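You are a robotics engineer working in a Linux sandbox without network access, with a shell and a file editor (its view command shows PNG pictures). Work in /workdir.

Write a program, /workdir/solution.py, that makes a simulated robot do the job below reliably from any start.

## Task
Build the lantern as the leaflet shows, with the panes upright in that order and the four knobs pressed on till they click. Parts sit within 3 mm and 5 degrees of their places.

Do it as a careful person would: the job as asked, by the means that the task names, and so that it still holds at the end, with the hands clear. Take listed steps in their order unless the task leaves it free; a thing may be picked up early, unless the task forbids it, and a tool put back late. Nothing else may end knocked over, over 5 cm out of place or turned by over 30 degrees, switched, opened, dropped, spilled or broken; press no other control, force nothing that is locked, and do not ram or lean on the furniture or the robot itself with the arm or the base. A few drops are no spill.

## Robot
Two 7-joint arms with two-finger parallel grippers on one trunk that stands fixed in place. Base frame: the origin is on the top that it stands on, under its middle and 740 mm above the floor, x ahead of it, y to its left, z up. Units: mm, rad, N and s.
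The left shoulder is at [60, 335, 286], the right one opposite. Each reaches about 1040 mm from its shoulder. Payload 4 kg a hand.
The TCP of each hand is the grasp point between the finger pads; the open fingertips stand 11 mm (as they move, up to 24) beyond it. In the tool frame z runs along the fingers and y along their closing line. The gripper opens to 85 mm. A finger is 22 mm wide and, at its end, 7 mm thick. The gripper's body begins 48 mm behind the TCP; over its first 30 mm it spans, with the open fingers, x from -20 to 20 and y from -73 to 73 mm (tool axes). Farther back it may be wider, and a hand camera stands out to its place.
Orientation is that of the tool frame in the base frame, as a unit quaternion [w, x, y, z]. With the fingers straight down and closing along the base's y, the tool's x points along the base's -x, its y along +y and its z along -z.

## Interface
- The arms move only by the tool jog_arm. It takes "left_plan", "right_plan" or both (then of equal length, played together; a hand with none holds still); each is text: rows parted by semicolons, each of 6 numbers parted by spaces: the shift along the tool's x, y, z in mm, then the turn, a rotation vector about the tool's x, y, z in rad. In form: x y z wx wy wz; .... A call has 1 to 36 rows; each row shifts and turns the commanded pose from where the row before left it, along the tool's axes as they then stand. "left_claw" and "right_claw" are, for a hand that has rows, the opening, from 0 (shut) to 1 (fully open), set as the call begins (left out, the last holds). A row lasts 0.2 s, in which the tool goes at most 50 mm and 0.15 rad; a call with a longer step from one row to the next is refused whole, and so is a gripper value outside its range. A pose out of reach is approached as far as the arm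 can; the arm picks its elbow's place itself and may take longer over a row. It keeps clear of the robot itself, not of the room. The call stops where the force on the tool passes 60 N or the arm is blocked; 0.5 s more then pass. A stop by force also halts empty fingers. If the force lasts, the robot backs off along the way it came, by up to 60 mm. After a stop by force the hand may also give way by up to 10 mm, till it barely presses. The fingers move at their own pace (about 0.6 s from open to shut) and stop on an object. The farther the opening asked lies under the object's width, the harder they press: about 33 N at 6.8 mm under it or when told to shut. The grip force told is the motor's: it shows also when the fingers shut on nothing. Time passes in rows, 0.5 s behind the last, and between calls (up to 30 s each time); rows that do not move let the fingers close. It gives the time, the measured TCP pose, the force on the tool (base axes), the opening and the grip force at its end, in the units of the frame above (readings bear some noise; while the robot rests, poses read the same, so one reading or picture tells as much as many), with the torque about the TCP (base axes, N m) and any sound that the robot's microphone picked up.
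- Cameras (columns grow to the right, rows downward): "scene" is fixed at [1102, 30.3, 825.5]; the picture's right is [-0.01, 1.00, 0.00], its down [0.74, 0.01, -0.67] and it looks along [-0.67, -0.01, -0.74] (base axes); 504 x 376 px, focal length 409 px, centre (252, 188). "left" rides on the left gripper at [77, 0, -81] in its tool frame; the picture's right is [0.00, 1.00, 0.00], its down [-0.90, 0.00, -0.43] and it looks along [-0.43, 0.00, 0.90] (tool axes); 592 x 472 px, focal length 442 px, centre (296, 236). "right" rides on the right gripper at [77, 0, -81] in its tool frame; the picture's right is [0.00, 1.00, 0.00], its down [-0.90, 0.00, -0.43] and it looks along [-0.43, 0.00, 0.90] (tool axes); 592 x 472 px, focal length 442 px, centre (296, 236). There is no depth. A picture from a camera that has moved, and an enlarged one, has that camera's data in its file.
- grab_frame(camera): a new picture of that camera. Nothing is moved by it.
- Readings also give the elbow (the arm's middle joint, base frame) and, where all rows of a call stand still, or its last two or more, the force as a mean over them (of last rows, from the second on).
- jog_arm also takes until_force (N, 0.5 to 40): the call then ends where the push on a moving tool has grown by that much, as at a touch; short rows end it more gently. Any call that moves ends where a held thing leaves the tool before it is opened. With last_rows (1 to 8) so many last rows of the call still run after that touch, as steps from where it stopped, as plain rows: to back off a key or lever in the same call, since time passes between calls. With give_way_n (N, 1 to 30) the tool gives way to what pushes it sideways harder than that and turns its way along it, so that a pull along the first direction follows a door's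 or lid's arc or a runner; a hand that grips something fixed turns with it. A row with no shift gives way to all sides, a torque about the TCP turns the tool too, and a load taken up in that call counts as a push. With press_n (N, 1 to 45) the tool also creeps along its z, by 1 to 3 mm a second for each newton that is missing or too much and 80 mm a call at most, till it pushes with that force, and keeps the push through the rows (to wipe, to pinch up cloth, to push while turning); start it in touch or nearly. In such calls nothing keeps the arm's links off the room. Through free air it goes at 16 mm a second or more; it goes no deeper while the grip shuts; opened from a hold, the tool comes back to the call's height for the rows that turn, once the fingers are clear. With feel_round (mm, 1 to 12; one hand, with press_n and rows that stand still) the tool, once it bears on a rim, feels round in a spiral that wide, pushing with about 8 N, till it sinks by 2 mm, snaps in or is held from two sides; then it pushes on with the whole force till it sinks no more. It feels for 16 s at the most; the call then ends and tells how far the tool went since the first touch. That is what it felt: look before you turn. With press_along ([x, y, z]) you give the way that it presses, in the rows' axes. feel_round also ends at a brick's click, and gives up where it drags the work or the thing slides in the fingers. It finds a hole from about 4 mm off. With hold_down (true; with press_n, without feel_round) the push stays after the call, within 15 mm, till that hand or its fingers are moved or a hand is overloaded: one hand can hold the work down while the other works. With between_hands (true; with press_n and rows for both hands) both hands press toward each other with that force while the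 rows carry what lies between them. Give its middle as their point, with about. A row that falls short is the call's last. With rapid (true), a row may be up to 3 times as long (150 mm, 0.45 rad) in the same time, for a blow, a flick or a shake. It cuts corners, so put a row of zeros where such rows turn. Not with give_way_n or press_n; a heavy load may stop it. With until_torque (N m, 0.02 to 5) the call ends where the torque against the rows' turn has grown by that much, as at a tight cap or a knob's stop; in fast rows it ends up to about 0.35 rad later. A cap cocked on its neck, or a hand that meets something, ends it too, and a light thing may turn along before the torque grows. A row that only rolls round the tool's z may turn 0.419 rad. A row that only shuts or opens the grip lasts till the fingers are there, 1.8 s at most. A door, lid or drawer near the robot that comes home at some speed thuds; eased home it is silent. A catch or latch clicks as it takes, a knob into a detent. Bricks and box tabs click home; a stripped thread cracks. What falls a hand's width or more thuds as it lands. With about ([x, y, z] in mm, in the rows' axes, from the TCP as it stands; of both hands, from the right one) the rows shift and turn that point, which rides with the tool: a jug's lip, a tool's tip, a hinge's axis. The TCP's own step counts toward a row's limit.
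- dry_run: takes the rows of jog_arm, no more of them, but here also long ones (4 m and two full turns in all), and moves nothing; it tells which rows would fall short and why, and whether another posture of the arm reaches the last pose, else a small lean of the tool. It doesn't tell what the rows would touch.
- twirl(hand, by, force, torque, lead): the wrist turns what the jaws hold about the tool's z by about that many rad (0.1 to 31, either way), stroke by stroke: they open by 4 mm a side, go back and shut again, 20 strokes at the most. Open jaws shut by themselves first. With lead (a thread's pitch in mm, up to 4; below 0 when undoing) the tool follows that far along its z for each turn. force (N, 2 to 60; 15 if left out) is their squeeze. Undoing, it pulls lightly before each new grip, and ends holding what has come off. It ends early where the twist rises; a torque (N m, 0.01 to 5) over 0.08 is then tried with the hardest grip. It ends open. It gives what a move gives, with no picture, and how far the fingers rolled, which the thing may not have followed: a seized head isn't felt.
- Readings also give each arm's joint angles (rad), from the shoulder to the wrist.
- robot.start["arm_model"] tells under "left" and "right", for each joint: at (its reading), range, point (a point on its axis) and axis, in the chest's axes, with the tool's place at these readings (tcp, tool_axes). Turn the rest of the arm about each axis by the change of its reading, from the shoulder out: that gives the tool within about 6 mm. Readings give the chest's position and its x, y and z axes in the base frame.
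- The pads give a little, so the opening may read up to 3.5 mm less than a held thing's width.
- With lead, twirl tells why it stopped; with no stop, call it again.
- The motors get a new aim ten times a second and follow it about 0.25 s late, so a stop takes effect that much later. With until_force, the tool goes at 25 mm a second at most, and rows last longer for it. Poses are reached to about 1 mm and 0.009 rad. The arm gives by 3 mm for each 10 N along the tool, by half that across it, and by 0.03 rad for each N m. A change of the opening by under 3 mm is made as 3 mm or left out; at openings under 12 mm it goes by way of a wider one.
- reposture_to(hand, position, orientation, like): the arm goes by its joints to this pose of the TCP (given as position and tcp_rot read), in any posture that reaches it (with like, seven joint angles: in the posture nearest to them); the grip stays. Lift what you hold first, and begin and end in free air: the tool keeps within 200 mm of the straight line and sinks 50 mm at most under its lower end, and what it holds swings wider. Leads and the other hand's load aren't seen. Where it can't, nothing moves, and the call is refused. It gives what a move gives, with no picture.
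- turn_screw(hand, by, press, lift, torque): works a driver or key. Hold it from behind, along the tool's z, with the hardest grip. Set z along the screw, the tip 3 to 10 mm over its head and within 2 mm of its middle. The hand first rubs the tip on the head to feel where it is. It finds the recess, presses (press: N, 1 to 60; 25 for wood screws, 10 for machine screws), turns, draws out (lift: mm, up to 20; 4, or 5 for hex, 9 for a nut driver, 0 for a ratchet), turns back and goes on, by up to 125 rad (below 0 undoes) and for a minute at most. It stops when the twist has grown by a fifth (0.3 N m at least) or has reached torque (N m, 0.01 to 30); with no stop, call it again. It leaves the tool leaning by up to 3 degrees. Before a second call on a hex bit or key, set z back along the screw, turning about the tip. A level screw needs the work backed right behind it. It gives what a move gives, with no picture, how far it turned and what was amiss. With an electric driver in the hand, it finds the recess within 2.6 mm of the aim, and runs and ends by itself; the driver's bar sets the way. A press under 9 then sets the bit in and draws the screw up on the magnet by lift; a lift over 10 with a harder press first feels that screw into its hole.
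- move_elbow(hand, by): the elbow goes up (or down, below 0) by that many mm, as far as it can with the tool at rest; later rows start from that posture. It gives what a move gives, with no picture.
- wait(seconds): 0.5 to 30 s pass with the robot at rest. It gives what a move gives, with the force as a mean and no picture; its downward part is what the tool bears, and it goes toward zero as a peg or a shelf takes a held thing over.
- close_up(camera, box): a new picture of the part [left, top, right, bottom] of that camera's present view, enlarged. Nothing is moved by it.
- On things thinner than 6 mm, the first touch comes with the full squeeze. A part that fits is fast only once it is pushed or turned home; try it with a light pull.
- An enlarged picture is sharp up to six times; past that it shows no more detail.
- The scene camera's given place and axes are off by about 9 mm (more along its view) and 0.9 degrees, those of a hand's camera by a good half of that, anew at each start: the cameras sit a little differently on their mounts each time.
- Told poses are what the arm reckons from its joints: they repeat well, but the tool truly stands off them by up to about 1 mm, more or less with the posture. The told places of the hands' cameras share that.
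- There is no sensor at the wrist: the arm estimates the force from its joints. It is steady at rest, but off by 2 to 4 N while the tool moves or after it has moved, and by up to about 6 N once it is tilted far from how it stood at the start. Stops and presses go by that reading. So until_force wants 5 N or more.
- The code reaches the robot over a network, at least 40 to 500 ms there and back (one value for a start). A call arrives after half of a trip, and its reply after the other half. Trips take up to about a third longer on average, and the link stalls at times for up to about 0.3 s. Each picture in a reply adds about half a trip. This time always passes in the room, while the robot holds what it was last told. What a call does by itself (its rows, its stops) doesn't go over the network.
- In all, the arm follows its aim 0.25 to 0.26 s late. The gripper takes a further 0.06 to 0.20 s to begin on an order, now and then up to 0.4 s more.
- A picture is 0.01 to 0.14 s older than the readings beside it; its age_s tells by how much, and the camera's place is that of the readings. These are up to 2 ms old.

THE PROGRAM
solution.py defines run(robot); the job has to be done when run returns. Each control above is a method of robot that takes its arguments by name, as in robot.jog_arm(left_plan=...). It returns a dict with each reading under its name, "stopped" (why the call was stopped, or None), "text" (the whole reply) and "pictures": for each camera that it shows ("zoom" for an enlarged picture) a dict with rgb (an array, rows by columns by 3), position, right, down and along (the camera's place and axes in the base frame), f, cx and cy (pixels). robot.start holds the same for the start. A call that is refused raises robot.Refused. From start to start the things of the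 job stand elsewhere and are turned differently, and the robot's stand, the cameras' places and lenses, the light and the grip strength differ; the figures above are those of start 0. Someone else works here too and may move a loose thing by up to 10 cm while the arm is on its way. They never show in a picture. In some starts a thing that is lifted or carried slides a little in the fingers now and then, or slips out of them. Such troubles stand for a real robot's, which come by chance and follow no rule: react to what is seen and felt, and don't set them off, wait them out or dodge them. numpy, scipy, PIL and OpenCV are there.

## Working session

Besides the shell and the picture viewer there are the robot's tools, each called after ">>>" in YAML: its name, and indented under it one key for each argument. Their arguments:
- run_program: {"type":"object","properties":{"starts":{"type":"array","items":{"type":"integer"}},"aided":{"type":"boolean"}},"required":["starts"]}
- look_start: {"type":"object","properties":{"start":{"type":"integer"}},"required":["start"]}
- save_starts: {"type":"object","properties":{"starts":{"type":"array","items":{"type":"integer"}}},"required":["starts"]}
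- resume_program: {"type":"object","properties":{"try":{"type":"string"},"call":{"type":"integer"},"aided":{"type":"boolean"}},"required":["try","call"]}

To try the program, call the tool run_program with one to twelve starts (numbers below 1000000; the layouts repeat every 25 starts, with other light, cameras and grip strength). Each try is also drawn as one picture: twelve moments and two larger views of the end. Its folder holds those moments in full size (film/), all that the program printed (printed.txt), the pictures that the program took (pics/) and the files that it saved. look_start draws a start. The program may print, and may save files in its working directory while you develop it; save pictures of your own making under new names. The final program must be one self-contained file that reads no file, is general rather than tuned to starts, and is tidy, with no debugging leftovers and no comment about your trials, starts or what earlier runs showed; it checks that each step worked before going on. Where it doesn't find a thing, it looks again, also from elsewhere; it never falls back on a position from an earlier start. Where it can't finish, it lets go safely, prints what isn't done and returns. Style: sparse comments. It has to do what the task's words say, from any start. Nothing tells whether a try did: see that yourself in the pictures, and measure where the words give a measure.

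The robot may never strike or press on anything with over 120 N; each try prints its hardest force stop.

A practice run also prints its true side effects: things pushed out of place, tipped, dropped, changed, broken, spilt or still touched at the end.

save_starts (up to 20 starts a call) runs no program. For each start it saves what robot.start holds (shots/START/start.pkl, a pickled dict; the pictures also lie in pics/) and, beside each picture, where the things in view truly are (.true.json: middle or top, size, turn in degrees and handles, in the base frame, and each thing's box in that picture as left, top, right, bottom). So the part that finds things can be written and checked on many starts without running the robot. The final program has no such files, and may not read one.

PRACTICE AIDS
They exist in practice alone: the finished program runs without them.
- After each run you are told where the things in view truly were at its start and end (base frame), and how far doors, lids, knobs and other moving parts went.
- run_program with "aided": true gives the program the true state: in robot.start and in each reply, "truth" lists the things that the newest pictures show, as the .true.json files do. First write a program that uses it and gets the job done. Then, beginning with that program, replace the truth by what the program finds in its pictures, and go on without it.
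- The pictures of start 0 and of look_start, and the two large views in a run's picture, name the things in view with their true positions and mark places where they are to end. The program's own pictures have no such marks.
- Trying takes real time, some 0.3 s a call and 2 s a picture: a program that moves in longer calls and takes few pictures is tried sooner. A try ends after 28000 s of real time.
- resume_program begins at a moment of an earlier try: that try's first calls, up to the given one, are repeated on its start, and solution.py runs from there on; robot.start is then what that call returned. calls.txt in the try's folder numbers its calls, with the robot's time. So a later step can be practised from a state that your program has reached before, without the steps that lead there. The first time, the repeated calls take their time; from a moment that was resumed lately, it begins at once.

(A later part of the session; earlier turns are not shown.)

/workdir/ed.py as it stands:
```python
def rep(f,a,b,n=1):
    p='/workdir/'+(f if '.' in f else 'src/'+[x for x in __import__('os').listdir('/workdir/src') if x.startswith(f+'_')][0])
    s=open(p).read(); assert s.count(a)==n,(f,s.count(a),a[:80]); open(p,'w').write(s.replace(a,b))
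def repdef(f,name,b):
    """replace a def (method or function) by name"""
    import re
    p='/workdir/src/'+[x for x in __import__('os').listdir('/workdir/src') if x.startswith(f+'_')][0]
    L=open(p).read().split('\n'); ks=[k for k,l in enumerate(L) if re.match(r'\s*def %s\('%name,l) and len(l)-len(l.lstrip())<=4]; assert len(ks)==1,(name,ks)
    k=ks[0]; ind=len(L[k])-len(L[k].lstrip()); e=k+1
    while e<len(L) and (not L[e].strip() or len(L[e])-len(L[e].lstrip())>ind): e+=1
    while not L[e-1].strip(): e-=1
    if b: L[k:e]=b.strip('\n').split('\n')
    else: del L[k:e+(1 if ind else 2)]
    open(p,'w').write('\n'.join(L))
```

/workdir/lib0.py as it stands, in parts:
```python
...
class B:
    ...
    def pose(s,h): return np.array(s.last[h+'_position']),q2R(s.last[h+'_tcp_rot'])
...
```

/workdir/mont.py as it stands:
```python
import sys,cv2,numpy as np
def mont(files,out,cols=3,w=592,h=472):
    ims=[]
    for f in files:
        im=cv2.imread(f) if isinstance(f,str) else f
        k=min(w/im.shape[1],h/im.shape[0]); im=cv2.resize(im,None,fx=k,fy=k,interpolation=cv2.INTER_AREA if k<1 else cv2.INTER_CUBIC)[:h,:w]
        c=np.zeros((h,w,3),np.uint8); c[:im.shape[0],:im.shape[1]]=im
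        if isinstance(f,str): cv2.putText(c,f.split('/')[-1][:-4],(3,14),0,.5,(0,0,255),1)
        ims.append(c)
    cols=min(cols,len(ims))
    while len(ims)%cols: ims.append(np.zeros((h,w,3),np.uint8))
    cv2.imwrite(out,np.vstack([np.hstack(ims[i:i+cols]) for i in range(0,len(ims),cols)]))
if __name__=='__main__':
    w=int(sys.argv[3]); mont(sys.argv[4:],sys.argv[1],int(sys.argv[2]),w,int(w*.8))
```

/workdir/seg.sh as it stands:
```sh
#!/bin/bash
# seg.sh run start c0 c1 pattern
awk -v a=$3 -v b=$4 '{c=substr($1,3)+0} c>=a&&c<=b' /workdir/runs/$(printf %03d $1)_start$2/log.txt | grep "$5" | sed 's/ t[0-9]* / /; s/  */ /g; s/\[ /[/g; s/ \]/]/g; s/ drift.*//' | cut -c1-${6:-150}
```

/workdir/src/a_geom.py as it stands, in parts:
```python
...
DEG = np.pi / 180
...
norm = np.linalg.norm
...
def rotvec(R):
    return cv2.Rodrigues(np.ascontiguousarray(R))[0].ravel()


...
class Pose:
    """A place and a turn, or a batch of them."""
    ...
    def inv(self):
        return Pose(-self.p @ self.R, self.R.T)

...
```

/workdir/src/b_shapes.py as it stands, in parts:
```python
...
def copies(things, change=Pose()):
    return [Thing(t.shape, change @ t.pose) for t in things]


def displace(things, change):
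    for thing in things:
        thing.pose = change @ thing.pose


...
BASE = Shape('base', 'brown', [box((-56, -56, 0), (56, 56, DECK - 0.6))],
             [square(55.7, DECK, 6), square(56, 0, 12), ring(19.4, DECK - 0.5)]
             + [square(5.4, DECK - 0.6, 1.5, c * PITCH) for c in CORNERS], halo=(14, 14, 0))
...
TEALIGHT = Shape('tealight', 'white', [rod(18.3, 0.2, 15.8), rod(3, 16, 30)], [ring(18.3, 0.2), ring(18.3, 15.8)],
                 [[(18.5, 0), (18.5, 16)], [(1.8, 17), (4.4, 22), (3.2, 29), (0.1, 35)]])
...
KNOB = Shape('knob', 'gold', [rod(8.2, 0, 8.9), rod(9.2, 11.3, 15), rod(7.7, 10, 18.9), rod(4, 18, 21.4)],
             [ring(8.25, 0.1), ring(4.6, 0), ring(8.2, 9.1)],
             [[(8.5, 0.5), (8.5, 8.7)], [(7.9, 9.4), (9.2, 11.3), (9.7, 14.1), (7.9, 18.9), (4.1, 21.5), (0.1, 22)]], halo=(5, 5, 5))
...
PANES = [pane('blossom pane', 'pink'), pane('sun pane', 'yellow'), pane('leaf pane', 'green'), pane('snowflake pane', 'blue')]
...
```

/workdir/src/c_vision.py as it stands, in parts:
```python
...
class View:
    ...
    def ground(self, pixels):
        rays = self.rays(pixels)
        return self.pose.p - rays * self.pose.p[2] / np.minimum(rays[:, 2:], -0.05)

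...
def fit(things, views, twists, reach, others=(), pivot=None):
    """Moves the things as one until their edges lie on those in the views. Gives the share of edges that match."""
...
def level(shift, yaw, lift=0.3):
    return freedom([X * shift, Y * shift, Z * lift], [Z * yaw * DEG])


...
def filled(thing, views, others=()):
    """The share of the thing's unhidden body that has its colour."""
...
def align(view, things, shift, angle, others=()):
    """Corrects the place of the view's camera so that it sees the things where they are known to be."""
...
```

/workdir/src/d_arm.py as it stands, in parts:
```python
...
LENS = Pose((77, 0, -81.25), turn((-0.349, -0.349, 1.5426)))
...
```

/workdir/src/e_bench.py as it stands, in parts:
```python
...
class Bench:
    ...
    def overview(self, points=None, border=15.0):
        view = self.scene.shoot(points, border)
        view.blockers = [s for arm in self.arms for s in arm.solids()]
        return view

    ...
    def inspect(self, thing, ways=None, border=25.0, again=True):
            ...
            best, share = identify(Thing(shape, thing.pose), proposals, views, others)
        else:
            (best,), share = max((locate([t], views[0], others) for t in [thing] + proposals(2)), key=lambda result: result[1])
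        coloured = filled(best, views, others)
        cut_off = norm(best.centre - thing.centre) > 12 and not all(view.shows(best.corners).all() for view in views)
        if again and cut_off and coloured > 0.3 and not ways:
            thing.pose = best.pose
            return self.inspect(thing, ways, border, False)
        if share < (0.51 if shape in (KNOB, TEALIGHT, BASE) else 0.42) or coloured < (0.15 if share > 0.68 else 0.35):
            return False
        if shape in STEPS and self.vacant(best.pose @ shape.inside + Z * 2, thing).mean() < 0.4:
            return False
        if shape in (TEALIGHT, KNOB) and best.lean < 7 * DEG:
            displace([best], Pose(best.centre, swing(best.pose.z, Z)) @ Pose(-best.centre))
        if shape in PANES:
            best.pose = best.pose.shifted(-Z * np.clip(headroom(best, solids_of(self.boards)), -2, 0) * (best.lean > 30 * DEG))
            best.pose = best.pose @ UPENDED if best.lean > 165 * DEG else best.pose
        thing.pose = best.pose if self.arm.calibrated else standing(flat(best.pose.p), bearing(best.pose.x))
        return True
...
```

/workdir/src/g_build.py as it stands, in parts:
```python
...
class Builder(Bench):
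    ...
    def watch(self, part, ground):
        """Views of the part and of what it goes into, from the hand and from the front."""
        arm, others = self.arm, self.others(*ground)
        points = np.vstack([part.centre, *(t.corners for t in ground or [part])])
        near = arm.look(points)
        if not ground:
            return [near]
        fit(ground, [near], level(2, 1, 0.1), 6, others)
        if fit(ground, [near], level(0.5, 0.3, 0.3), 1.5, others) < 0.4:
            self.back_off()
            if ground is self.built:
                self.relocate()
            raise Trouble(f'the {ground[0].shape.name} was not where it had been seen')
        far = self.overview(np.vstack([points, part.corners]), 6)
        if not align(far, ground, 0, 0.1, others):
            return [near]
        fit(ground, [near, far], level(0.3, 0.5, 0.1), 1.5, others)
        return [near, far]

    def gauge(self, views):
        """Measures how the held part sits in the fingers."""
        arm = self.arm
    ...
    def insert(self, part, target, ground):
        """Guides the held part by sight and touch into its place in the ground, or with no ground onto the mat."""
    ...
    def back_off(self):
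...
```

View /workdir/v/a.png

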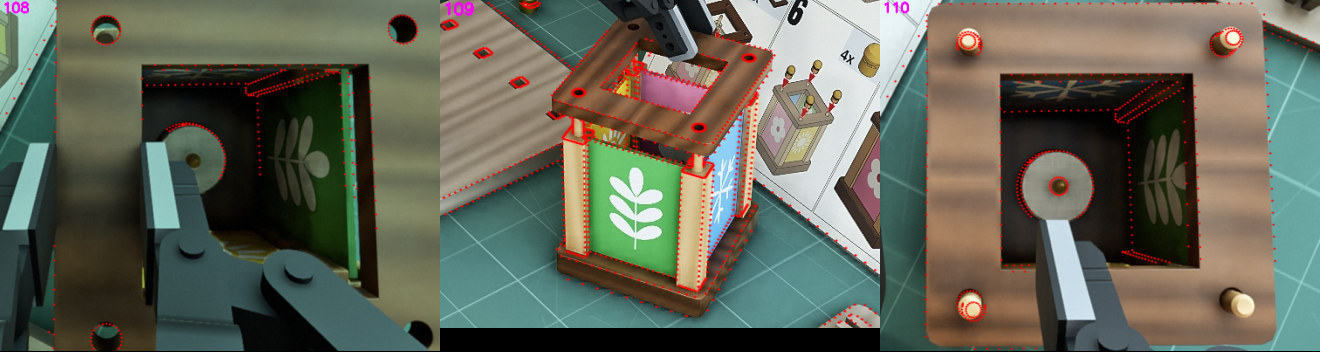

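```bash
cd /workdir && cat > /tmp/e.py <<'E'
import sys; sys.path.insert(0,'/workdir')
from ed import *
rep('g','''        fit(ground, [near], level(2, 1, 0.1), 6, others)
        if fit(ground, [near], level(0.5, 0.3, 0.3), 1.5, others) < 0.4:
            self.back_off()
''','''        far = self.overview(np.vstack([points, part.corners]), 6)
        trial = copies(ground)
        fit(trial, [near], level(2, 1, 0.1), 6, others)
        if fit(trial, [near], level(0.5, 0.3, 0.3), 1.5, others) > 0.4:
            displace(ground, trial[0].pose @ ground[0].pose.inv())
        elif fit(copies(ground), [far], level(1, 0.3, 0.5), 3, others) < 0.58:
            self.back_off()
''')
rep('g','''        far = self.overview(np.vstack([points, part.corners]), 6)
        if not align(far''','''        if not align(far''')
rep('e','''        if share < (0.51 if shape in (KNOB, TEALIGHT, BASE) else 0.42) or coloured < (0.15 if share > 0.68 else 0.35):
            return False
''','''        if share > 0.62 and coloured < 0.35:  # glare may have bleached it
            coloured = max(2.3 * coloured, filled(best, [self.overview(best.corners)], others), share > 0.72 and shape not in PANES)
        if share < (0.51 if shape in (KNOB, TEALIGHT, BASE) else 0.42) or coloured < 0.35:
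            return False
''')
E
python3 /tmp/e.py; grep -h "pane" runs/0{22,23,24,25,29,34}_*/log.txt | grep likeliest | awk '$(NF-1)>0.62 && $NF<0.5' | cut -c1-120 | head; ./seg.sh 34 183 0 800 'lower\|TROUBLE\|took' 110 | sed -n 1,70p
```

```text
[c37 t84 v10]   likeliest 3 pane rack c[601.4 241.   53. ] yaw49.9 lean0.0/0 0.63 0.49
[c37 t84 v10]   likeliest 2 pane rack c[601.4 241.   53. ] yaw49.9 lean0.0/0 0.63 0.49
[c39 t72 v10]   likeliest 3 pane rack c[ 778.6 -201.5   52.7] yaw8.1 lean0.0/0 0.71 0.31
[c39 t72 v10]   likeliest 2 pane rack c[ 778.6 -201.5   52.7] yaw8.1 lean0.0/0 0.71 0.31
[c222 t417 v65]   likeliest 3 blossom pane c[536.5 165.1  57.5] yaw37.6 lean1.4/-45 0.74 0.44
[c222 t417 v65]   likeliest 9 blossom pane c[536.5 165.1  57.5] yaw37.6 lean1.4/-45 0.74 0.44
[c66 v16] took tealight c[328.4 -154.1 62.5] yaw-148.2 lean0.2/16 width 36.4 1.5
[c75 v20] lower True [-0.47 0.42 -1.71] [0.08 0.65 -0.17]
[c97 v26] took post c[255.4 -76.1 98.1] yaw45.3 lean0.3/139 width 16.0 40.9
[c107 v30] lower True [1.23 -0.15 -0.54] [-0.17 -0.12 -0.91]
[c131 v36] took post c[219.5 -112.6 98.5] yaw43.9 lean0.3/-113 width 16.0 40.6
[c156 v50] lower True [0.2 -0.09 0.13] [-0.21 0.04 -0.3]
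[c180 v56] took post c[181.9 -149.9 98.6] yaw44.7 lean0.1/89 width 16.0 40.7
[c202 v68] lower True [1. -0.08 1.65] [-0.11 -0.12 -0.04]
[c226 v74] took post c[145.9 -187.1 98.2] yaw44.9 lean0.4/-111 width 16.0 40.7
[c254 v90] lower True [-0.36 -0.16 0.43] [0.06 0.78 -0.6]
[c275 v95] took blossom pane c[542.1 137.6 88.2] yaw-139.1 lean1.9/-59 width 2.8 35.8
[c300 v107] lower True [-0.72 -0.06 -0.68] [0.02 0.59 0.11]
[c319 v112] took sun pane c[618.4 50.2 88.3] yaw-139.8 lean1.5/-45 width 2.8 35.2
[c349 v130] lower True [0.93 0.59 -0.33] [0.1 -0.06 0.52]
[c370 v135] took leaf pane c[504.8 181.5 88.] yaw-139.5 lean1.1/-50 width 2.8 35.1
[c388 v145] lower True [-0.21 -0.27 -0.4] [-0.05 0.06 0.23]
[c409 v150] took snowflake pane c[581.3 92.3 87.2] yaw-138.8 lean0.2/-69 width 2.8 35.9
[c436 v166] lower True [0.53 -0.59 -0.02] [0.07 0.04 0.04]
[c475 v177] took frame c[662.3 232.6 44.5] yaw140.7 lean0.5/115 width 24.0 41.0
[c484 v181] lower True [-0.51 -0.5 -0.11] [-0.67 0.12 0.27]
[c508 v187] took knob c[321.9 -230.4 57.5] yaw-157.7 lean0.2/-34 width 18.4 41.4
[c520 v193] lower True [-0.83 -0.45 2.33] [-0.04 0.19 0.09]
[c552 v203] took knob c[99.5 -143.3 39.4] yaw161.6 lean82.8/126 width 19.2 40.7
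[c558 v204] lower True [-0.87 0.4 -0.28] [-0.47 0.86 -0.05]
[c560 v204] TROUBLE the knob does not sit in its place
[c580 v208] took knob c[477.8 -99.7 40.] yaw-139.5 lean81.6/-121 width 19.2 40.9
[c607 v224] lower True [-0.16 -0.31 2.24] [-0.68 -0.2 0.3]
[c638 v234] took knob c[355.7 -267.4 41.8] yaw138.8 lean0.1/-21 width 18.8 41.0
[c647 v238] lower True [-0.96 -0.35 3.36] [0.15 0.59 0.17]
[c678 v248] took knob c[280. -206.7 57.] yaw-155.4 lean0.2/-29 width 19.2 40.4
[c687 v252] lower True [-0.32 -0.48 1.47] [-0.06 -0.02 -0.24]
```

```bash
cd /workdir && cat > /tmp/e.py <<'E'
import sys; sys.path.insert(0,'/workdir')
from ed import *
rep('e','''            coloured = max(2.3 * coloured, filled(best, [self.overview(best.corners)], others), share > 0.72 and shape not in PANES)
        if share < (0.51 if shape in (KNOB, TEALIGHT, BASE) else 0.42) or coloured < 0.35:
''','''            coloured += (share > 0.72 and shape not in PANES) or filled(best, [self.overview(best.corners)], others) > 0.6
        if share < (0.51 if shape in (KNOB, TEALIGHT, BASE) else 0.42) or coloured < (0.15 if share > 0.68 else 0.35):
''')
E
python3 /tmp/e.py; ./seg.sh 34 183 319 349 'watch\|gauge\|off' 110; ./seg.sh 34 183 580 607 'watch\|gauge\|off' 110;  ./seg.sh 34 183 0 60 'calib' 150; grep -n "'gauge'\|'line_up'\|'lower'" dev_run.py
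```

```text
[c324 v114] watch 2 base c[412.2 2.4 10.] yaw132.7 lean0.0/0 [0.76, 0.76]
[c324 v114] gauge 2 0.83 [0.22 0.26 0.54] [-0. 0.15 -0.43]
[c324 v114] off [-2.97 -2.28 144.26] [-0.12 0.16 -0.1]
[c327 v116] watch 2 base c[412.2 2.6 10.1] yaw132.8 lean0.0/0 [0.77, 0.77]
[c327 v116] gauge 2 0.8 [0.29 0.16 0.69] [-0.01 0.3 -0.27]
[c327 v116] off [-1.75 -2.41 105.48] [-0.1 0.27 0.14]
[c330 v118] watch 2 base c[412.1 2.6 10.3] yaw132.8 lean0.0/0 [0.78, 0.78]
[c330 v118] gauge 2 0.8 [0.27 0.11 0.68] [-0.01 0.27 -0.18]
[c330 v118] off [-1.69 -2.45 105.36] [-0.12 0.24 0.07]
[c333 v120] watch 2 base c[412.4 2.7 10.4] yaw132.7 lean0.0/0 [0.74, 0.72]
[c333 v120] gauge 2 0.8 [0.32 0.1 0.55] [0.01 0.37 -0.16]
[c333 v120] off [-2.19 -2.06 105.22] [-0.1 0.36 0.05]
[c336 v122] watch 2 base c[412.3 2.6 10.5] yaw132.7 lean0.0/0 [0.77, 0.78]
[c336 v122] gauge 2 0.82 [0.37 0.14 0.41] [0. 0.31 -0.23]
[c336 v122] off [-2.07 -2.02 105.29] [-0.09 0.3 0.08]
[c339 v124] watch 2 base c[412.3 2.6 10.5] yaw132.7 lean0.0/0 [0.78, 0.78]
[c339 v124] gauge 2 0.81 [0.44 0.15 0.26] [0.01 0.27 -0.26]
[c339 v124] off [-2.04 -2.16 105.22] [-0.1 0.27 0.13]
[c342 v126] watch 2 base c[412.3 2.8 10.5] yaw132.7 lean0.0/0 [0.78, 0.78]
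[c342 v126] gauge 2 0.8 [0.4 0.17 0.22] [0. 0.33 -0.28]
[c342 v126] off [-1.55 -1.29 105.46] [-0.1 0.35 0.18]
[c345 v128] watch 2 base c[412.2 2.8 10.5] yaw132.7 lean0.0/0 [0.77, 0.78]
[c345 v128] gauge 2 0.8 [0.44 0.18 0.12] [0. 0.31 -0.29]
[c345 v128] off [-1.5 -1.23 105.16] [-0.1 0.33 0.2]
[c348 v130] watch 2 base c[412. 2.8 10.5] yaw132.7 lean0.0/0 [0.77, 0.78]
[c348 v130] gauge 2 0.82 [0.38 0.28 0.06] [-0.01 0.05 -0.47]
[c348 v130] off [0.85 -0.06 104.81] [-0.08 0.04 0.38]
[c585 v210] watch 2 base c[412.5 2.8 9.9] yaw132.5 lean0.0/0 [0.75, 0.73]
[c585 v210] gauge 2 0.85 [-0.45 -0.06 -0.14] [0.02 0.01 0.01]
[c585 v210] off [-0.14 1.62 49.69] [-0.21 0.18 0.04]
[c588 v212] watch 2 base c[412.4 3. 10.] yaw132.4 lean0.0/0 [0.81, 0.73]
[c588 v212] gauge 2 0.83 [-0.47 0.07 -0.21] [0.07 0.05 -0.08]
[c588 v212] off [-2.1 0.81 11.53] [-0.06 -0.18 0.16]
[c591 v214] watch 2 base c[412.5 2.8 10.] yaw132.4 lean0.0/0 [0.79, 0.73]
[c591 v214] gauge 2 0.83 [-0.47 0.12 -0.21] [0.19 0.06 -0.2]
[c591 v214] off [-1.48 1.24 11.8] [-0.22 -0.13 0.16]
[c594 v216] watch 2 base c[412.5 2.8 10.] yaw132.4 lean0.0/0 [0.81, 0.73]
[c594 v216] gauge 2 0.85 [-0.46 0.11 -0.21] [0.3 0.06 -0.28]
[c594 v216] off [-1.61 1.27 11.38] [-0.36 -0.14 0.21]
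[c597 v218] watch 2 base c[412.5 2.8 10.] yaw132.4 lean0.0/0 [0.79, 0.73]
[c597 v218] gauge 2 0.86 [-0.43 0.12 -0.22] [0.38 0.06 -0.34]
[c597 v218] off [-1.21 1.5 11.55] [-0.46 -0.14 0.18]
[c600 v220] watch 2 base c[412.4 2.8 10.1] yaw132.4 lean0.0/0 [0.77, 0.73]
[c600 v220] gauge 2 0.84 [-0.45 0.12 -0.22] [0.39 0.07 -0.35]
[c600 v220] off [-0.7 1.89 11.88] [-0.49 -0.13 0.16]
[c603 v222] watch 2 base c[412.5 2.9 10.1] yaw132.4 lean0.0/0 [0.78, 0.74]
[c603 v222] gauge 2 0.84 [-0.44 0.14 -0.23] [0.41 0.06 -0.38]
[c603 v222] off [-0.44 1.72 12.11] [-0.51 -0.14 0.15]
[c606 v224] watch 2 base c[412.5 2.6 10.] yaw132.5 lean0.0/0 [0.78, 0.73]
[c606 v224] gauge 2 0.84 [-0.45 0.14 -0.22] [0.48 0.09 -0.43]
[c606 v224] off [0.49 -0.83 13.88] [-0.58 -0.1 0.13]
[c35 v8] calibrate [0.11 0.11 0.12 0.08 0.2 0.23] [-0.92 9.04 1.77] [0.33 0.28 0.71] base c[410.5 2.7 9.7] yaw133.3 lean0.0/0
[c35 v8] calibrate [0.11 0.11 0.12 0.08 0.2 0.23] [-0.93 9.06 1.77] [0.33 0.28 0.71] base c[410.5 2.7 9.7] yaw133.3 lean0.0/0
6:hook(Builder, 'gauge', lambda r, b, v: note('  gauge', len(v), round(r, 2), (b.arm.grip @ b.grasp.hand) @ (Z * 12) - Z * 12, rotvec((b.arm.grip @ b.grasp.hand).R) / DEG))
12:hook(Builder, 'lower', lambda r, b, p, t, d: note('  lower', r is None, *(_off(p, t) if r is None else [np.array([0, 0, r - d])])))
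```

```bash
cd /workdir && sed -n '/^class Arm/,$p' src/d_arm.py
```

```text
class Arm:
    def __init__(self, robot, name):
        start = robot.start
        self.robot, self.name, self.camera = robot, name, Camera(robot, name)
        self.chain = Chain(start['arm_model'][name], Pose(start['chest position'], np.array(start['chest axes']).T))
        self.offsets = [(self.camera.sight.told @ LENS.inv()).p - start[name + '_position']]
        self.load = self.grip = None  # the thing held, and its pose in the tool's frame
        self.dropped = None
        self.calibrated = False
        self.clicks = 0  # catches heard to take, less those heard to let go
        self.drifts = [np.zeros(3)]  # how far the tool lately stood off its aim
        self.read(start)
        self.aim = self.tool

    def read(self, reply):
        """Takes over a reply's readings, with the tool's place in the same terms as its camera's."""
        w, x, y, z = reply[self.name + '_tcp_rot']
        self.reply = reply
        self.told = np.array(reply[self.name + '_position'])
        self.place(Pose(self.told + np.median(self.offsets[-9:], axis=0), Rotation.from_quat([x, y, z, w]).as_matrix()))
        self.width, self.squeezing = reply[self.name + '_width'], reply[self.name + '_finger_force'] > 0.8
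        self.joints = np.array(reply[self.name + '_joint angles'])
        heard = ' '.join(text for text in reply.get('text', '').splitlines() if text.startswith('heard'))
        self.clicks += heard.count('snap') + heard.count('click') - heard.count('pop')

    def place(self, tool):
        self.tool = tool
        if self.load:
            self.load.pose = tool @ self.grip

    def plan_text(self, poses):
        steps = [a.inv() @ b for a, b in zip([self.aim] + poses, poses)]
        return '; '.join(' '.join(f'{v:.6f}' for v in np.r_[s.p, Rotation.from_matrix(s.R).as_rotvec()]) for s in steps)

    def jog(self, poses, width=None, **options):
        """Sends the tool through the poses, one a row. Gives why it was stopped, or None."""
        start, stopped = self.aim, None
        if width is not None:
            options[self.name + '_claw'] = float(np.clip(width / FULL_OPEN, 0, 1))
        while poses and not stopped:
            rows, poses = poses[:36], poses[36:]
            self.read(self.robot.jog_arm(**{self.name + '_plan': self.plan_text(rows)}, **options))
            stopped = self.reply['stopped']
            self.aim = min([self.aim] + rows, key=lambda row: apart(row, self.tool)) if stopped else rows[-1]
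        if 'the measured one' in str(stopped):
            self.aim = self.tool
        self.track(start, stopped or 'press_n' in options)
        if self.load and (self.width < 1.2 or 'left the tool' in str(stopped)):
            raise self.loss()
        return stopped

    def loss(self):
        self.dropped, self.load = self.load, None
        return Trouble(f'the {self.dropped.shape.name} slipped out of the fingers')

    def track(self, start, forced):
        """Keeps the reckoned aim in step with the robot's own."""
        moved_far = norm(start.p - self.aim.p) > 45 or twist_between(start, self.aim) > 0.02
        if forced or moved_far or norm(self.tool.p - self.aim.p) > 3:
            share = 1 if twist_between(self.aim, self.tool) > 0.025 else 0 if forced else 0.25
            self.aim = Pose(self.tool.p, self.aim.toward(self.tool, share).R)
            self.drifts = []
        self.drifts.append(self.tool.p - self.aim.p)

    def aiming(self, goal):
        """The aim that brings the tool to a goal close by."""
        return Pose(goal.p - np.mean(self.drifts[-4:], axis=0), goal.R @ self.tool.R.T @ self.aim.R)

    def hold(self, thing, grip):
        self.load, self.grip = thing, grip
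        self.place(self.tool)

    def release(self, width):
        self.load = None
        self.set_width(width)

    def way(self, goal, step, start=None):
        start = start or self.aim
        count = int(max(norm(goal.p - start.p) / step, norm(rotvec(goal.R @ start.R.T)) / min(0.14, step / 100))) + 1
        return [start.toward(goal, (k + 1) / count) for k in range(count)]

    def glide(self, goal, step=15.0, rest=1, **options):
        return self.jog(self.way(goal, step) + [goal] * rest, **options)

    def retreat(self, *ways):
        """Moves a little along the first of the ways that is in reach. Tells whether nothing hindered that."""
        goal = next((goal for goal in (self.aim.shifted(30 * way) for way in ways) if self.allows([goal])), None)
        return goal is not None and not self.glide(goal, 5, until_force=20)

    def push_down(self, force, path=None, **options):
        self.jog(path or [self.aim] * 6, press_n=force, press_along=(-Z @ self.tool.R).tolist(), **options)

    def set_width(self, width):
        self.jog([self.aim] * 4, width)

    def close_on(self, width, gently):
        """Shuts the fingers on a thing this wide; gently, they go only just under its width."""
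        for target in (width - 1.4, width - 2.2, width - 3.2, width - 4.2) if gently else (0,):
            if gently:
                self.set_width(width + 5)
            self.set_width(target)
            if self.squeezing:
                break

    def allows(self, poses):
        poses = [poses[k] for k in np.unique(np.linspace(len(poses) - 1, 0, min(len(poses), 36)).astype(int))]
        try:
            return 'fall short' not in self.robot.dry_run(**{self.name + '_plan': self.plan_text(poses)})['text']
        except self.robot.Refused:
            return False

    def bulk(self, width=None):
        width = self.width if width is None else width
        parts = [hand_balls(width), dots(finger_points(width)[::5], 3)]
        if self.load:
            parts.append(dots(self.grip @ np.vstack([self.load.shape.corners, self.load.shape.inside[:60]]), 1))
        return np.vstack(parts)

    def routes(self, goal):
        """Ways to the goal that swing round the arm's foot: the direct one, arches of growing height, then detours."""
        a, b = self.chain.polar(self.aim), self.chain.polar(goal)
        wound = self.chain.sense * self.joints[6]
        a[5] = wound + wrap(a[5] - wound)
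        ends = [np.r_[b[:5], spin] for spin in b[5] + np.array([0, -2, 2]) * np.pi if abs(spin) < 3.9]
        ends.sort(key=lambda end: abs(end[5] - a[5]) + 2 * abs(end[5]))
        top = max(a[2], b[2])
        arches = [[(share, top + lift), (1 - share, top + lift)] for lift in (0, 30, 60, 100, 150, 210) for share in (0, 0.2)]
        detours = rng.uniform([(0, a[2], -50, -80), (0.2, top, -50, 0), (1, b[2], -50, -80)],
                              [(0, a[2] + 250, 50, 80), (0.8, 520, 250, 0), (1, b[2] + 250, 50, 80)], (30, 3, 4))
        for end, bends in itertools.chain(itertools.product(ends, [[]] + arches), itertools.product(ends, detours)):
            stops = [a] + [self.chain.raised(a + share * (end - a), *where) for share, *where in bends] + [end]
            path = []
            for c, d in zip(stops, stops[1:]):
                change = d - c
                length = norm(change[:3] * (1, max(c[0], d[0]), 1))
                angle = np.hypot(change[1] + change[5], norm(change[3:5]))
                for s in np.linspace(c, d, int(max(length / 32, angle / 0.13)) + 2)[1:]:
                    path += self.way(self.chain.from_polar(s), 45, path[-1] if path else None)
            yield path

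    def follows(self, path, solids):
        q = self.joints
        least = min(0, self.chain.leeway(q, solids) - 10)
        for pose in path:
            q = self.chain.solve(q, pose)
            if q is None or self.chain.leeway(q, solids) < least:
                return False
        return True

    def travel(self, goal, solids, width=None, margin=25.0):
        """Goes to the goal by a way that keeps clear of the solids."""
        bulk = self.bulk() if width is None else np.vstack([self.bulk(), self.bulk(width)])
        ends = clearance(bulk, stack([self.aim, goal]), solids)
        refusals = 0
        for path in self.routes(goal):
            dense = [a.toward(b, s) for a, b in zip([self.aim] + path, path) for s in (0.5, 1)]
            away = np.array([[norm(pose.p - end.p) for end in (self.aim, goal)] for pose in dense])
            needed = np.minimum(margin, (ends - 1.5 + 0.12 * np.maximum(away - 30, 0)).min(1))
            if refusals < 4 and (clearance(bulk, stack(dense), solids) > needed).all() and self.follows(path, solids):
                if self.allows(path):
                    eased = [dense[0]] + path[:-1] + [dense[-2], goal, goal]
                    stopped = self.jog(eased, width)
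                    if stopped or apart(self.tool, goal) > 12:
                        raise Trouble(f'the {self.name} arm did not arrive ({stopped})')
                    return True
                refusals += 1
        return False

    def reposture(self, goal):
        x, y, z, w = Rotation.from_matrix(goal.R).as_quat()
        self.read(self.robot.reposture_to(hand=self.name, position=goal.p.tolist(), orientation=[w, x, y, z],
                                          like=self.chain.posture(goal).tolist()))
        self.aim = self.tool

    def solids(self, tool=None):
        """The arm as it stands, or as it would stand with its tool there."""
        joints = self.chain.posture(tool) if tool else self.joints
        links = [ball(radius, centre) for *centre, radius in self.chain.balls(joints)]
        return [s.at(tool or self.tool) for s in finger_solids(self.width) + PALM] + links

    def sight(self, tool):
        """The view that the camera would have with the tool there; it holds no fresh picture."""
        self.camera.sight.told = tool @ LENS
        return self.camera.sight

    def look(self, points=None, border=12.0):
        self.sight(self.tool)
        view = self.camera.shoot(points, border)
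        self.place(view.told @ LENS.inv())
        self.offsets.append(self.tool.p - self.told)
        view.blockers = [s.at(self.tool).grown(0 if self.calibrated else 6) for s in finger_solids(self.width)]
        return view
```

```bash
cd /workdir && awk '{c=substr($1,3)+0} c>=321&&c<=349' runs/034_start183/log.txt | grep -v "watch\|gauge\|view" | cut -c1-230 | head -40; sed -n '325,332p' runs/034_start183/calls.txt | cut -c1-400; cat dev_log.py | head -60
```

```text
[c324 t545 v114]   off [ -2.97  -2.28 144.26] [-0.12  0.16 -0.1 ] drift [0. 0. 0.] 1
[c327 t550 v116]   off [ -1.75  -2.41 105.48] [-0.1   0.27  0.14] drift [ 0.18 -0.3   0.37] 2
[c330 t552 v118]   off [ -1.69  -2.45 105.36] [-0.12  0.24  0.07] drift [ 0.27 -0.51  0.32] 3
[c333 t555 v120]   off [ -2.19  -2.06 105.22] [-0.1   0.36  0.05] drift [0.15 0.2  0.16] 4
[c336 t558 v122]   off [ -2.07  -2.02 105.29] [-0.09  0.3   0.08] drift [-0.02  0.11  0.43] 5
[c339 t561 v124]   off [ -2.04  -2.16 105.22] [-0.1   0.27  0.13] drift [-2.74 -0.03  0.61] 6
[c342 t564 v126]   off [ -1.55  -1.29 105.46] [-0.1   0.35  0.18] drift [-2.45  0.17  0.9 ] 7
[c345 t567 v128]   off [ -1.5   -1.23 105.16] [-0.1   0.33  0.2 ] drift [0. 0. 0.] 1
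[c348 t570 v130]   off [  0.85  -0.06 104.81] [-0.08  0.04  0.38] drift [ 0.13 -0.39 -0.03] 2
[c349 t580 v130]   lower True [ 0.93  0.59 -0.33] [ 0.1  -0.06  0.52]
325 549.7 s jog_arm
326 550.0 s close_up
327 550.5 s close_up
328 552.5 s jog_arm
329 552.8 s close_up
330 553.3 s close_up
331 555.3 s jog_arm
332 555.6 s close_up
import pickle, time
np.set_printoptions(suppress=True, linewidth=200, precision=2)
_views = []
_LOG = open('log.txt', 'w')
_state = {'truth': None, 'calls': 0, 't': 0}
def note(*a):
    print('[c%d t%.0f v%d]' % (_state['calls'], _state['t'], len(_views) - 1), *a, file=_LOG, flush=True)
def _keep(view, extra=None):
    P = view.told
    pic = dict(position=P.p, right=P.x, down=P.y, along=P.z, f=view.f, cx=view.middle[0] + .5, cy=view.middle[1] + .5)
    pickle.dump(dict(pic=pic, png=cv2.imencode('.png', view.raw)[1], cam=view.camera.name, mount=(view.camera.mount.p, view.camera.mount.R), truth=_state['truth'], extra=extra,
                     blockers=[(s.kind, s.pose.p, s.pose.R, s.half) for s in view.blockers]), open('view%03d.pkl' % len(_views), 'wb'))
    view.number = len(_views)
    _views.append(0)
def desc(t): return 'None' if t is None else '%s c%s yaw%.1f lean%.1f/%.0f'%(t.shape.name,t.centre.round(1),bearing(t.pose.x)/DEG,t.lean/DEG,bearing(t.pose.z)/DEG)
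def hook(owner, name, after):
    f = owner[name] if isinstance(owner, dict) else getattr(owner, name)
    def g(*a, **k):
        r = f(*a, **k); after(r, *a, **k); return r
    owner.__setitem__(name, g) if isinstance(owner, dict) else setattr(owner, name, g)
def _world():
    b = _state['bench']
    return dict(things=[(t.shape.name, t.pose.p, t.pose.R, t in b.built, t is b.arm.load) for t in b.things], tool=(b.arm.tool.p, b.arm.tool.R), width=b.arm.width, call=_state['calls'])
hook(View, '__init__', lambda r, v, p, c: setattr(v, 'raw', np.asarray(p['rgb'])))
hook(Bench, '__init__', lambda r, b, *a: _state.update(bench=b))
hook(Arm, 'look', lambda v, *a, **k: _keep(v, _world()))
hook(Bench, 'overview', lambda v, *a, **k: _keep(v, _world()))
hook(globals(), 'likeliest', lambda r, g, v, o: g and g[0].shape is not LEAFLET and note('  likeliest', len(g), desc(r[0]), round(r[1], 2), r[0] and round(filled(r[0], v, o), 2)))
hook(globals(), 'calibrate', lambda r, c, t, *a: note('  calibrate', r, c.mount.p, rotvec(c.mount.R) / DEG, desc(t[0])))
hook(globals(), 'align', lambda r, v, *a: r or note('  align failed'))
hook(Bench, 'add_leaflet', lambda r, b, v, *a: note('leaflet', len(v), desc(r)))
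hook(Bench, 'straighten', lambda r, b, t: r and note('STRAIGHTENED', t))
hook(Bench, 'inspect', lambda r, b, t, *a, **k: note('inspect', r, desc(t)))
hook(Bench, 'sightings', lambda r, *a, **k: note('sightings', [desc(t) for t in r[:4]]))
hook(Arm, 'travel', lambda r, a, g, *x, **k: r or note('  no way to', a.chain.polar(g)))
hook(Trouble, '__init__', lambda r, e, *a: note('TROUBLE', *a))
class Spy:
    def __init__(s, robot): s.r = robot; s.start = robot.start; s.Refused = robot.Refused
    def __getattr__(s, n):
        def call(**k):
            _state['calls'] += 1
            r = getattr(s.r, n)(**k)
            _state['t'] = r.get('t', _state['t'])
            if r.get('truth'): _state['truth'] = r['truth']
            odd = [l for l in r['text'].split('\n') if not l.startswith(('t:', 'left_', 'right_', 'chest', 'left joints', 'right joints', 'taken', 'every row', 'stops so far')) and 'of its own' not in l]
            if odd or r['stopped']: note('   ', n, str(r['stopped']).replace('the force on the tool changed by as much as was asked; the commanded pose now lies on the row\'s line, as far along as the tool got', 'touch'), [o[:230] for o in odd if str(r['stopped']) not in o])
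            return r
        return call
```

```bash
cd /workdir && grep -n "LENS" src/*.py | head -3; cat > /tmp/c.py <<'E'
import sys; sys.path.insert(0,'/workdir')
from core import *
for s in list(range(0,25,2))+[1000,1001,1002,1003]:
    st=pickle.load(open('shots/%d/start.pkl'%s,'rb')); out=[]
    for n in ('right','left'):
        p=st['pictures'][n]; w,x,y,z=st[n+'_tcp_rot']; tool=Pose(st[n+'_position'],Rotation.from_quat([x,y,z,w]).as_matrix())
        cam=Pose(p['position'],np.c_[p['right'],p['down'],p['along']]); rel=tool.inv()@cam
        out+= [rel.p-LENS.p, rotvec(rel.R@LENS.R.T)/DEG]
    print(s,*out)
E
python3 /tmp/c.py
```

```text
src/d_arm.py:6:LENS = Pose((77, 0, -81.25), turn((-0.349, -0.349, 1.5426)))
src/d_arm.py:179:        self.offsets = [(self.camera.sight.told @ LENS.inv()).p - start[name + '_position']]
src/d_arm.py:356:        self.camera.sight.told = tool @ LENS
0 [-0.84 -0.24  0.  ] [ 0.09 -0.13 -0.04] [ 0.1  -0.6  -0.15] [ 0.   -0.09 -0.02]
2 [-0.56  0.44  0.2 ] [ 0.01 -0.04 -0.  ] [-0.5  -0.1  -0.05] [-0.03 -0.03  0.02]
4 [-0.4   0.4  -0.25] [-0.06  0.04  0.02] [-0.4  -0.1  -0.05] [-0.07  0.02  0.01]
6 [-0.4  -0.6  -0.05] [ 0.03 -0.    0.02] [ 0.5  -0.3   0.05] [ 0.02  0.04 -0.02]
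8 [-0.62  0.45  0.14] [-0.01  0.03  0.07] [-0.2  -0.25  0.05] [ 0.02 -0.04 -0.06]
10 [-0.36 -0.44 -0.3 ] [ 0.02  0.03 -0.06] [-0.1  -0.3   0.15] [-0.05  0.04 -0.08]
12 [ 0.48  0.2  -0.06] [-0.01  0.02  0.08] [-0.2   0.05 -0.25] [-0.1  -0.05  0.05]
14 [-0.6  -0.5   0.25] [ 0.02  0.06 -0.07] [ 0.1  -0.15  0.15] [0.04 0.04 0.01]
16 [-0.2  -0.6   0.35] [ 0.   -0.01 -0.01] [ 0.1  -0.1  -0.25] [-0.   -0.01 -0.05]
18 [ 0.6   0.2  -0.35] [0.03 0.02 0.14] [-0.5   0.   -0.25] [ 0.03 -0.02  0.14]
20 [ 0.8  -0.4  -0.05] [-0.02 -0.04 -0.04] [-0.1   0.4   0.05] [ 0.03 -0.06 -0.02]
22 [-0.26 -0.48 -0.1 ] [-0.15  0.04  0.06] [ 0.2  -0.3   0.05] [-0.13  0.03  0.02]
24 [-0.63 -0.41 -0.1 ] [0.07 0.02 0.05] [ 0.2  -0.3  -0.25] [ 0.06  0.06 -0.03]
1000 [-0.36  0.51 -0.1 ] [ 0.09  0.06 -0.16] [0.64 0.06 0.29] [ 0.08  0.06 -0.1 ]
1001 [ 0.1  -0.6  -0.45] [ 0.02 -0.04 -0.06] [0.24 0.14 0.19] [-0.07  0.05 -0.05]
1002 [-0.56 -0.8  -0.  ] [ 0.01  0.03 -0.06] [ 0.2  -0.3  -0.05] [ 0.01 -0.03 -0.07]
1003 [-1.1  -0.3   1.55] [-0.01  0.02  0.01] [ 0.24 -0.3   0.1 ] [-0.01  0.05 -0.01]
```

>>> save_starts:
  starts: [183]

```text
shots/183: start.pkl, pics/000_scene.true.json, pics/000_right.true.json, pics/000_left.true.json
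```

```bash
cd /workdir && cat > /tmp/c.py <<'E'
import sys,os; sys.path.insert(0,'/workdir')
from core import *
for s in sorted(map(int,os.listdir('shots'))):
    if not os.path.exists('shots/%d/start.pkl'%s): continue
    st=pickle.load(open('shots/%d/start.pkl'%s,'rb')); out=[]
    for n in ('right','left'):
        p=st['pictures'][n]; w,x,y,z=st[n+'_tcp_rot']; tool=Pose(st[n+'_position'],Rotation.from_quat([x,y,z,w]).as_matrix())
        cam=Pose(p['position'],np.c_[p['right'],p['down'],p['along']]); rel=tool.inv()@cam
        out+= [rel.p-LENS.p, rotvec(rel.R@LENS.R.T)/DEG]
    if max(norm(out[0]),norm(out[2]))>1.05 or s==183: print(s,*out,round(p['f']))
E
python3 /tmp/c.py; for d in runs/0{22,23,24,25,29,34}_*; do echo -n "${d:6:2}/${d##*start}:$(grep -c ' off ' $d/log.txt)/$(grep -c ' lower ' $d/log.txt) "; done
```

```text
7 [ 1.4  -0.06  0.35] [-0.06  0.02 -0.09] [-0.1   0.61 -0.05] [-0.02 -0.04 -0.06] 442
37 [-0.5  -0.65  0.15] [ 0.06 -0.02 -0.03] [1.6  0.1  0.75] [ 0.02 -0.01 -0.05] 442
43 [0.2  0.4  0.15] [-0.02 -0.12 -0.  ] [-1.5   0.1   2.25] [-0.02 -0.13  0.02] 442
53 [-0.7   0.    0.85] [ 0.02 -0.07 -0.13] [-0.3  -0.15 -0.05] [ 0.04 -0.06 -0.12] 442
111 [-1.2   0.14 -0.05] [ 0.   -0.08  0.03] [-0.2  -0.9  -0.05] [ 0.04 -0.04  0.01] 442
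183 [2.84 0.44 1.09] [0.04 0.11 0.1 ] [-0.2   0.4   0.35] [0.03 0.02 0.08] 442
1003 [-1.1  -0.3   1.55] [-0.01  0.02  0.01] [ 0.24 -0.3   0.1 ] [-0.01  0.05 -0.01] 442
1014 [ 1.48 -0.54  0.63] [0.03 0.01 0.02] [0.3  0.25 0.05] [ 0.01 -0.05  0.01] 442
1034 [-1.   -0.4   0.45] [-0.02  0.05 -0.  ] [ 0.2  -0.25 -0.05] [0.01 0.02 0.06] 442
1039 [-0.2  -0.35 -0.05] [-0.02 -0.02 -0.11] [-1.4  -0.16  3.25] [-0.06 -0.01 -0.1 ] 442
1041 [-1.1   0.31 -0.15] [ 0.03 -0.01 -0.07] [-0.1  -0.2   0.15] [ 0.06 -0.04 -0.03] 442
1049 [-0.46  0.15  1.9 ] [-0.04  0.07 -0.08] [-0.3   0.3   0.05] [-0.05  0.06 -0.01] 442
22/100:40/16 22/102:39/16 22/103:30/14 22/106:37/20 22/109:34/17 22/110:33/14 22/111:33/16 22/112:32/16 22/113:35/14 22/114:39/17 22/115:25/10 22/116:34/17 23/117:40/19 23/119:36/19 23/120:31/16 23/121:30/14 23/123:39/15 23/140:33/15 23/2:39/17 23/22:31/15 23/9:37/17 24/141:37/18 24/142:38/18 24/143:62/29 24/144:38/20 24/145:37/16 24/146:30/15 24/147:182/139 24/148:38/16 24/149:39/18 24/150:62/39 24/151:49/28 24/152:37/19 25/153:2/0 25/154:31/15 25/155:31/15 25/156:34/16 25/157:31/14 25/158:31/15 25/159:32/17 25/160:36/17 25/161:31/14 25/162:31/14 25/163:35/16 25/164:32/14 29/1003:47/27 29/1013:31/15 29/153:31/14 29/165:32/15 29/166:31/15 29/167:37/16 29/168:31/14 29/169:33/14 29/170:34/16 29/171:2/0 29/172:36/16 29/56:46/27 34/171:30/14 34/173:34/14 34/174:34/15 34/175:31/15 34/176:33/15 34/177:33/15 34/178:35/14 34/179:35/14 34/180:29/14 34/181:22/10 34/182:32/14 34/183:73/15 
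```

```bash
cd /workdir; grep -n "def shifted" -A3 src/a_geom.py; grep -n "LENS\|offsets\b" src/[defg]*.py sim.py | cut -c1-170
```

```text
91:    def shifted(self, by):
92-        return Pose(self.p + by, self.R)
93-
94-    def twisted(self, twist):
src/d_arm.py:6:LENS = Pose((77, 0, -81.25), turn((-0.349, -0.349, 1.5426)))
src/d_arm.py:179:        self.offsets = [(self.camera.sight.told @ LENS.inv()).p - start[name + '_position']]
src/d_arm.py:193:        self.place(Pose(self.told + np.median(self.offsets[-9:], axis=0), Rotation.from_quat([x, y, z, w]).as_matrix()))
src/d_arm.py:356:        self.camera.sight.told = tool @ LENS
src/d_arm.py:362:        self.place(view.told @ LENS.inv())
src/d_arm.py:363:        self.offsets.append(self.tool.p - self.told)
src/e_bench.py:149:        return Pose(point - R @ (LENS @ (distance * unit(np.array([aside, -0.12, 1])))), R)
src/e_bench.py:180:            alike = sum(max(0, 1 - between(tool @ LENS.p - centre, v.pose.p - centre) / (38 * DEG)) for v in views)
sim.py:18:        P=s.A[n]['aim']@LENS; return dict(s.start['pictures'][n],position=P.p,right=P.x,down=P.y,along=P.z)
```

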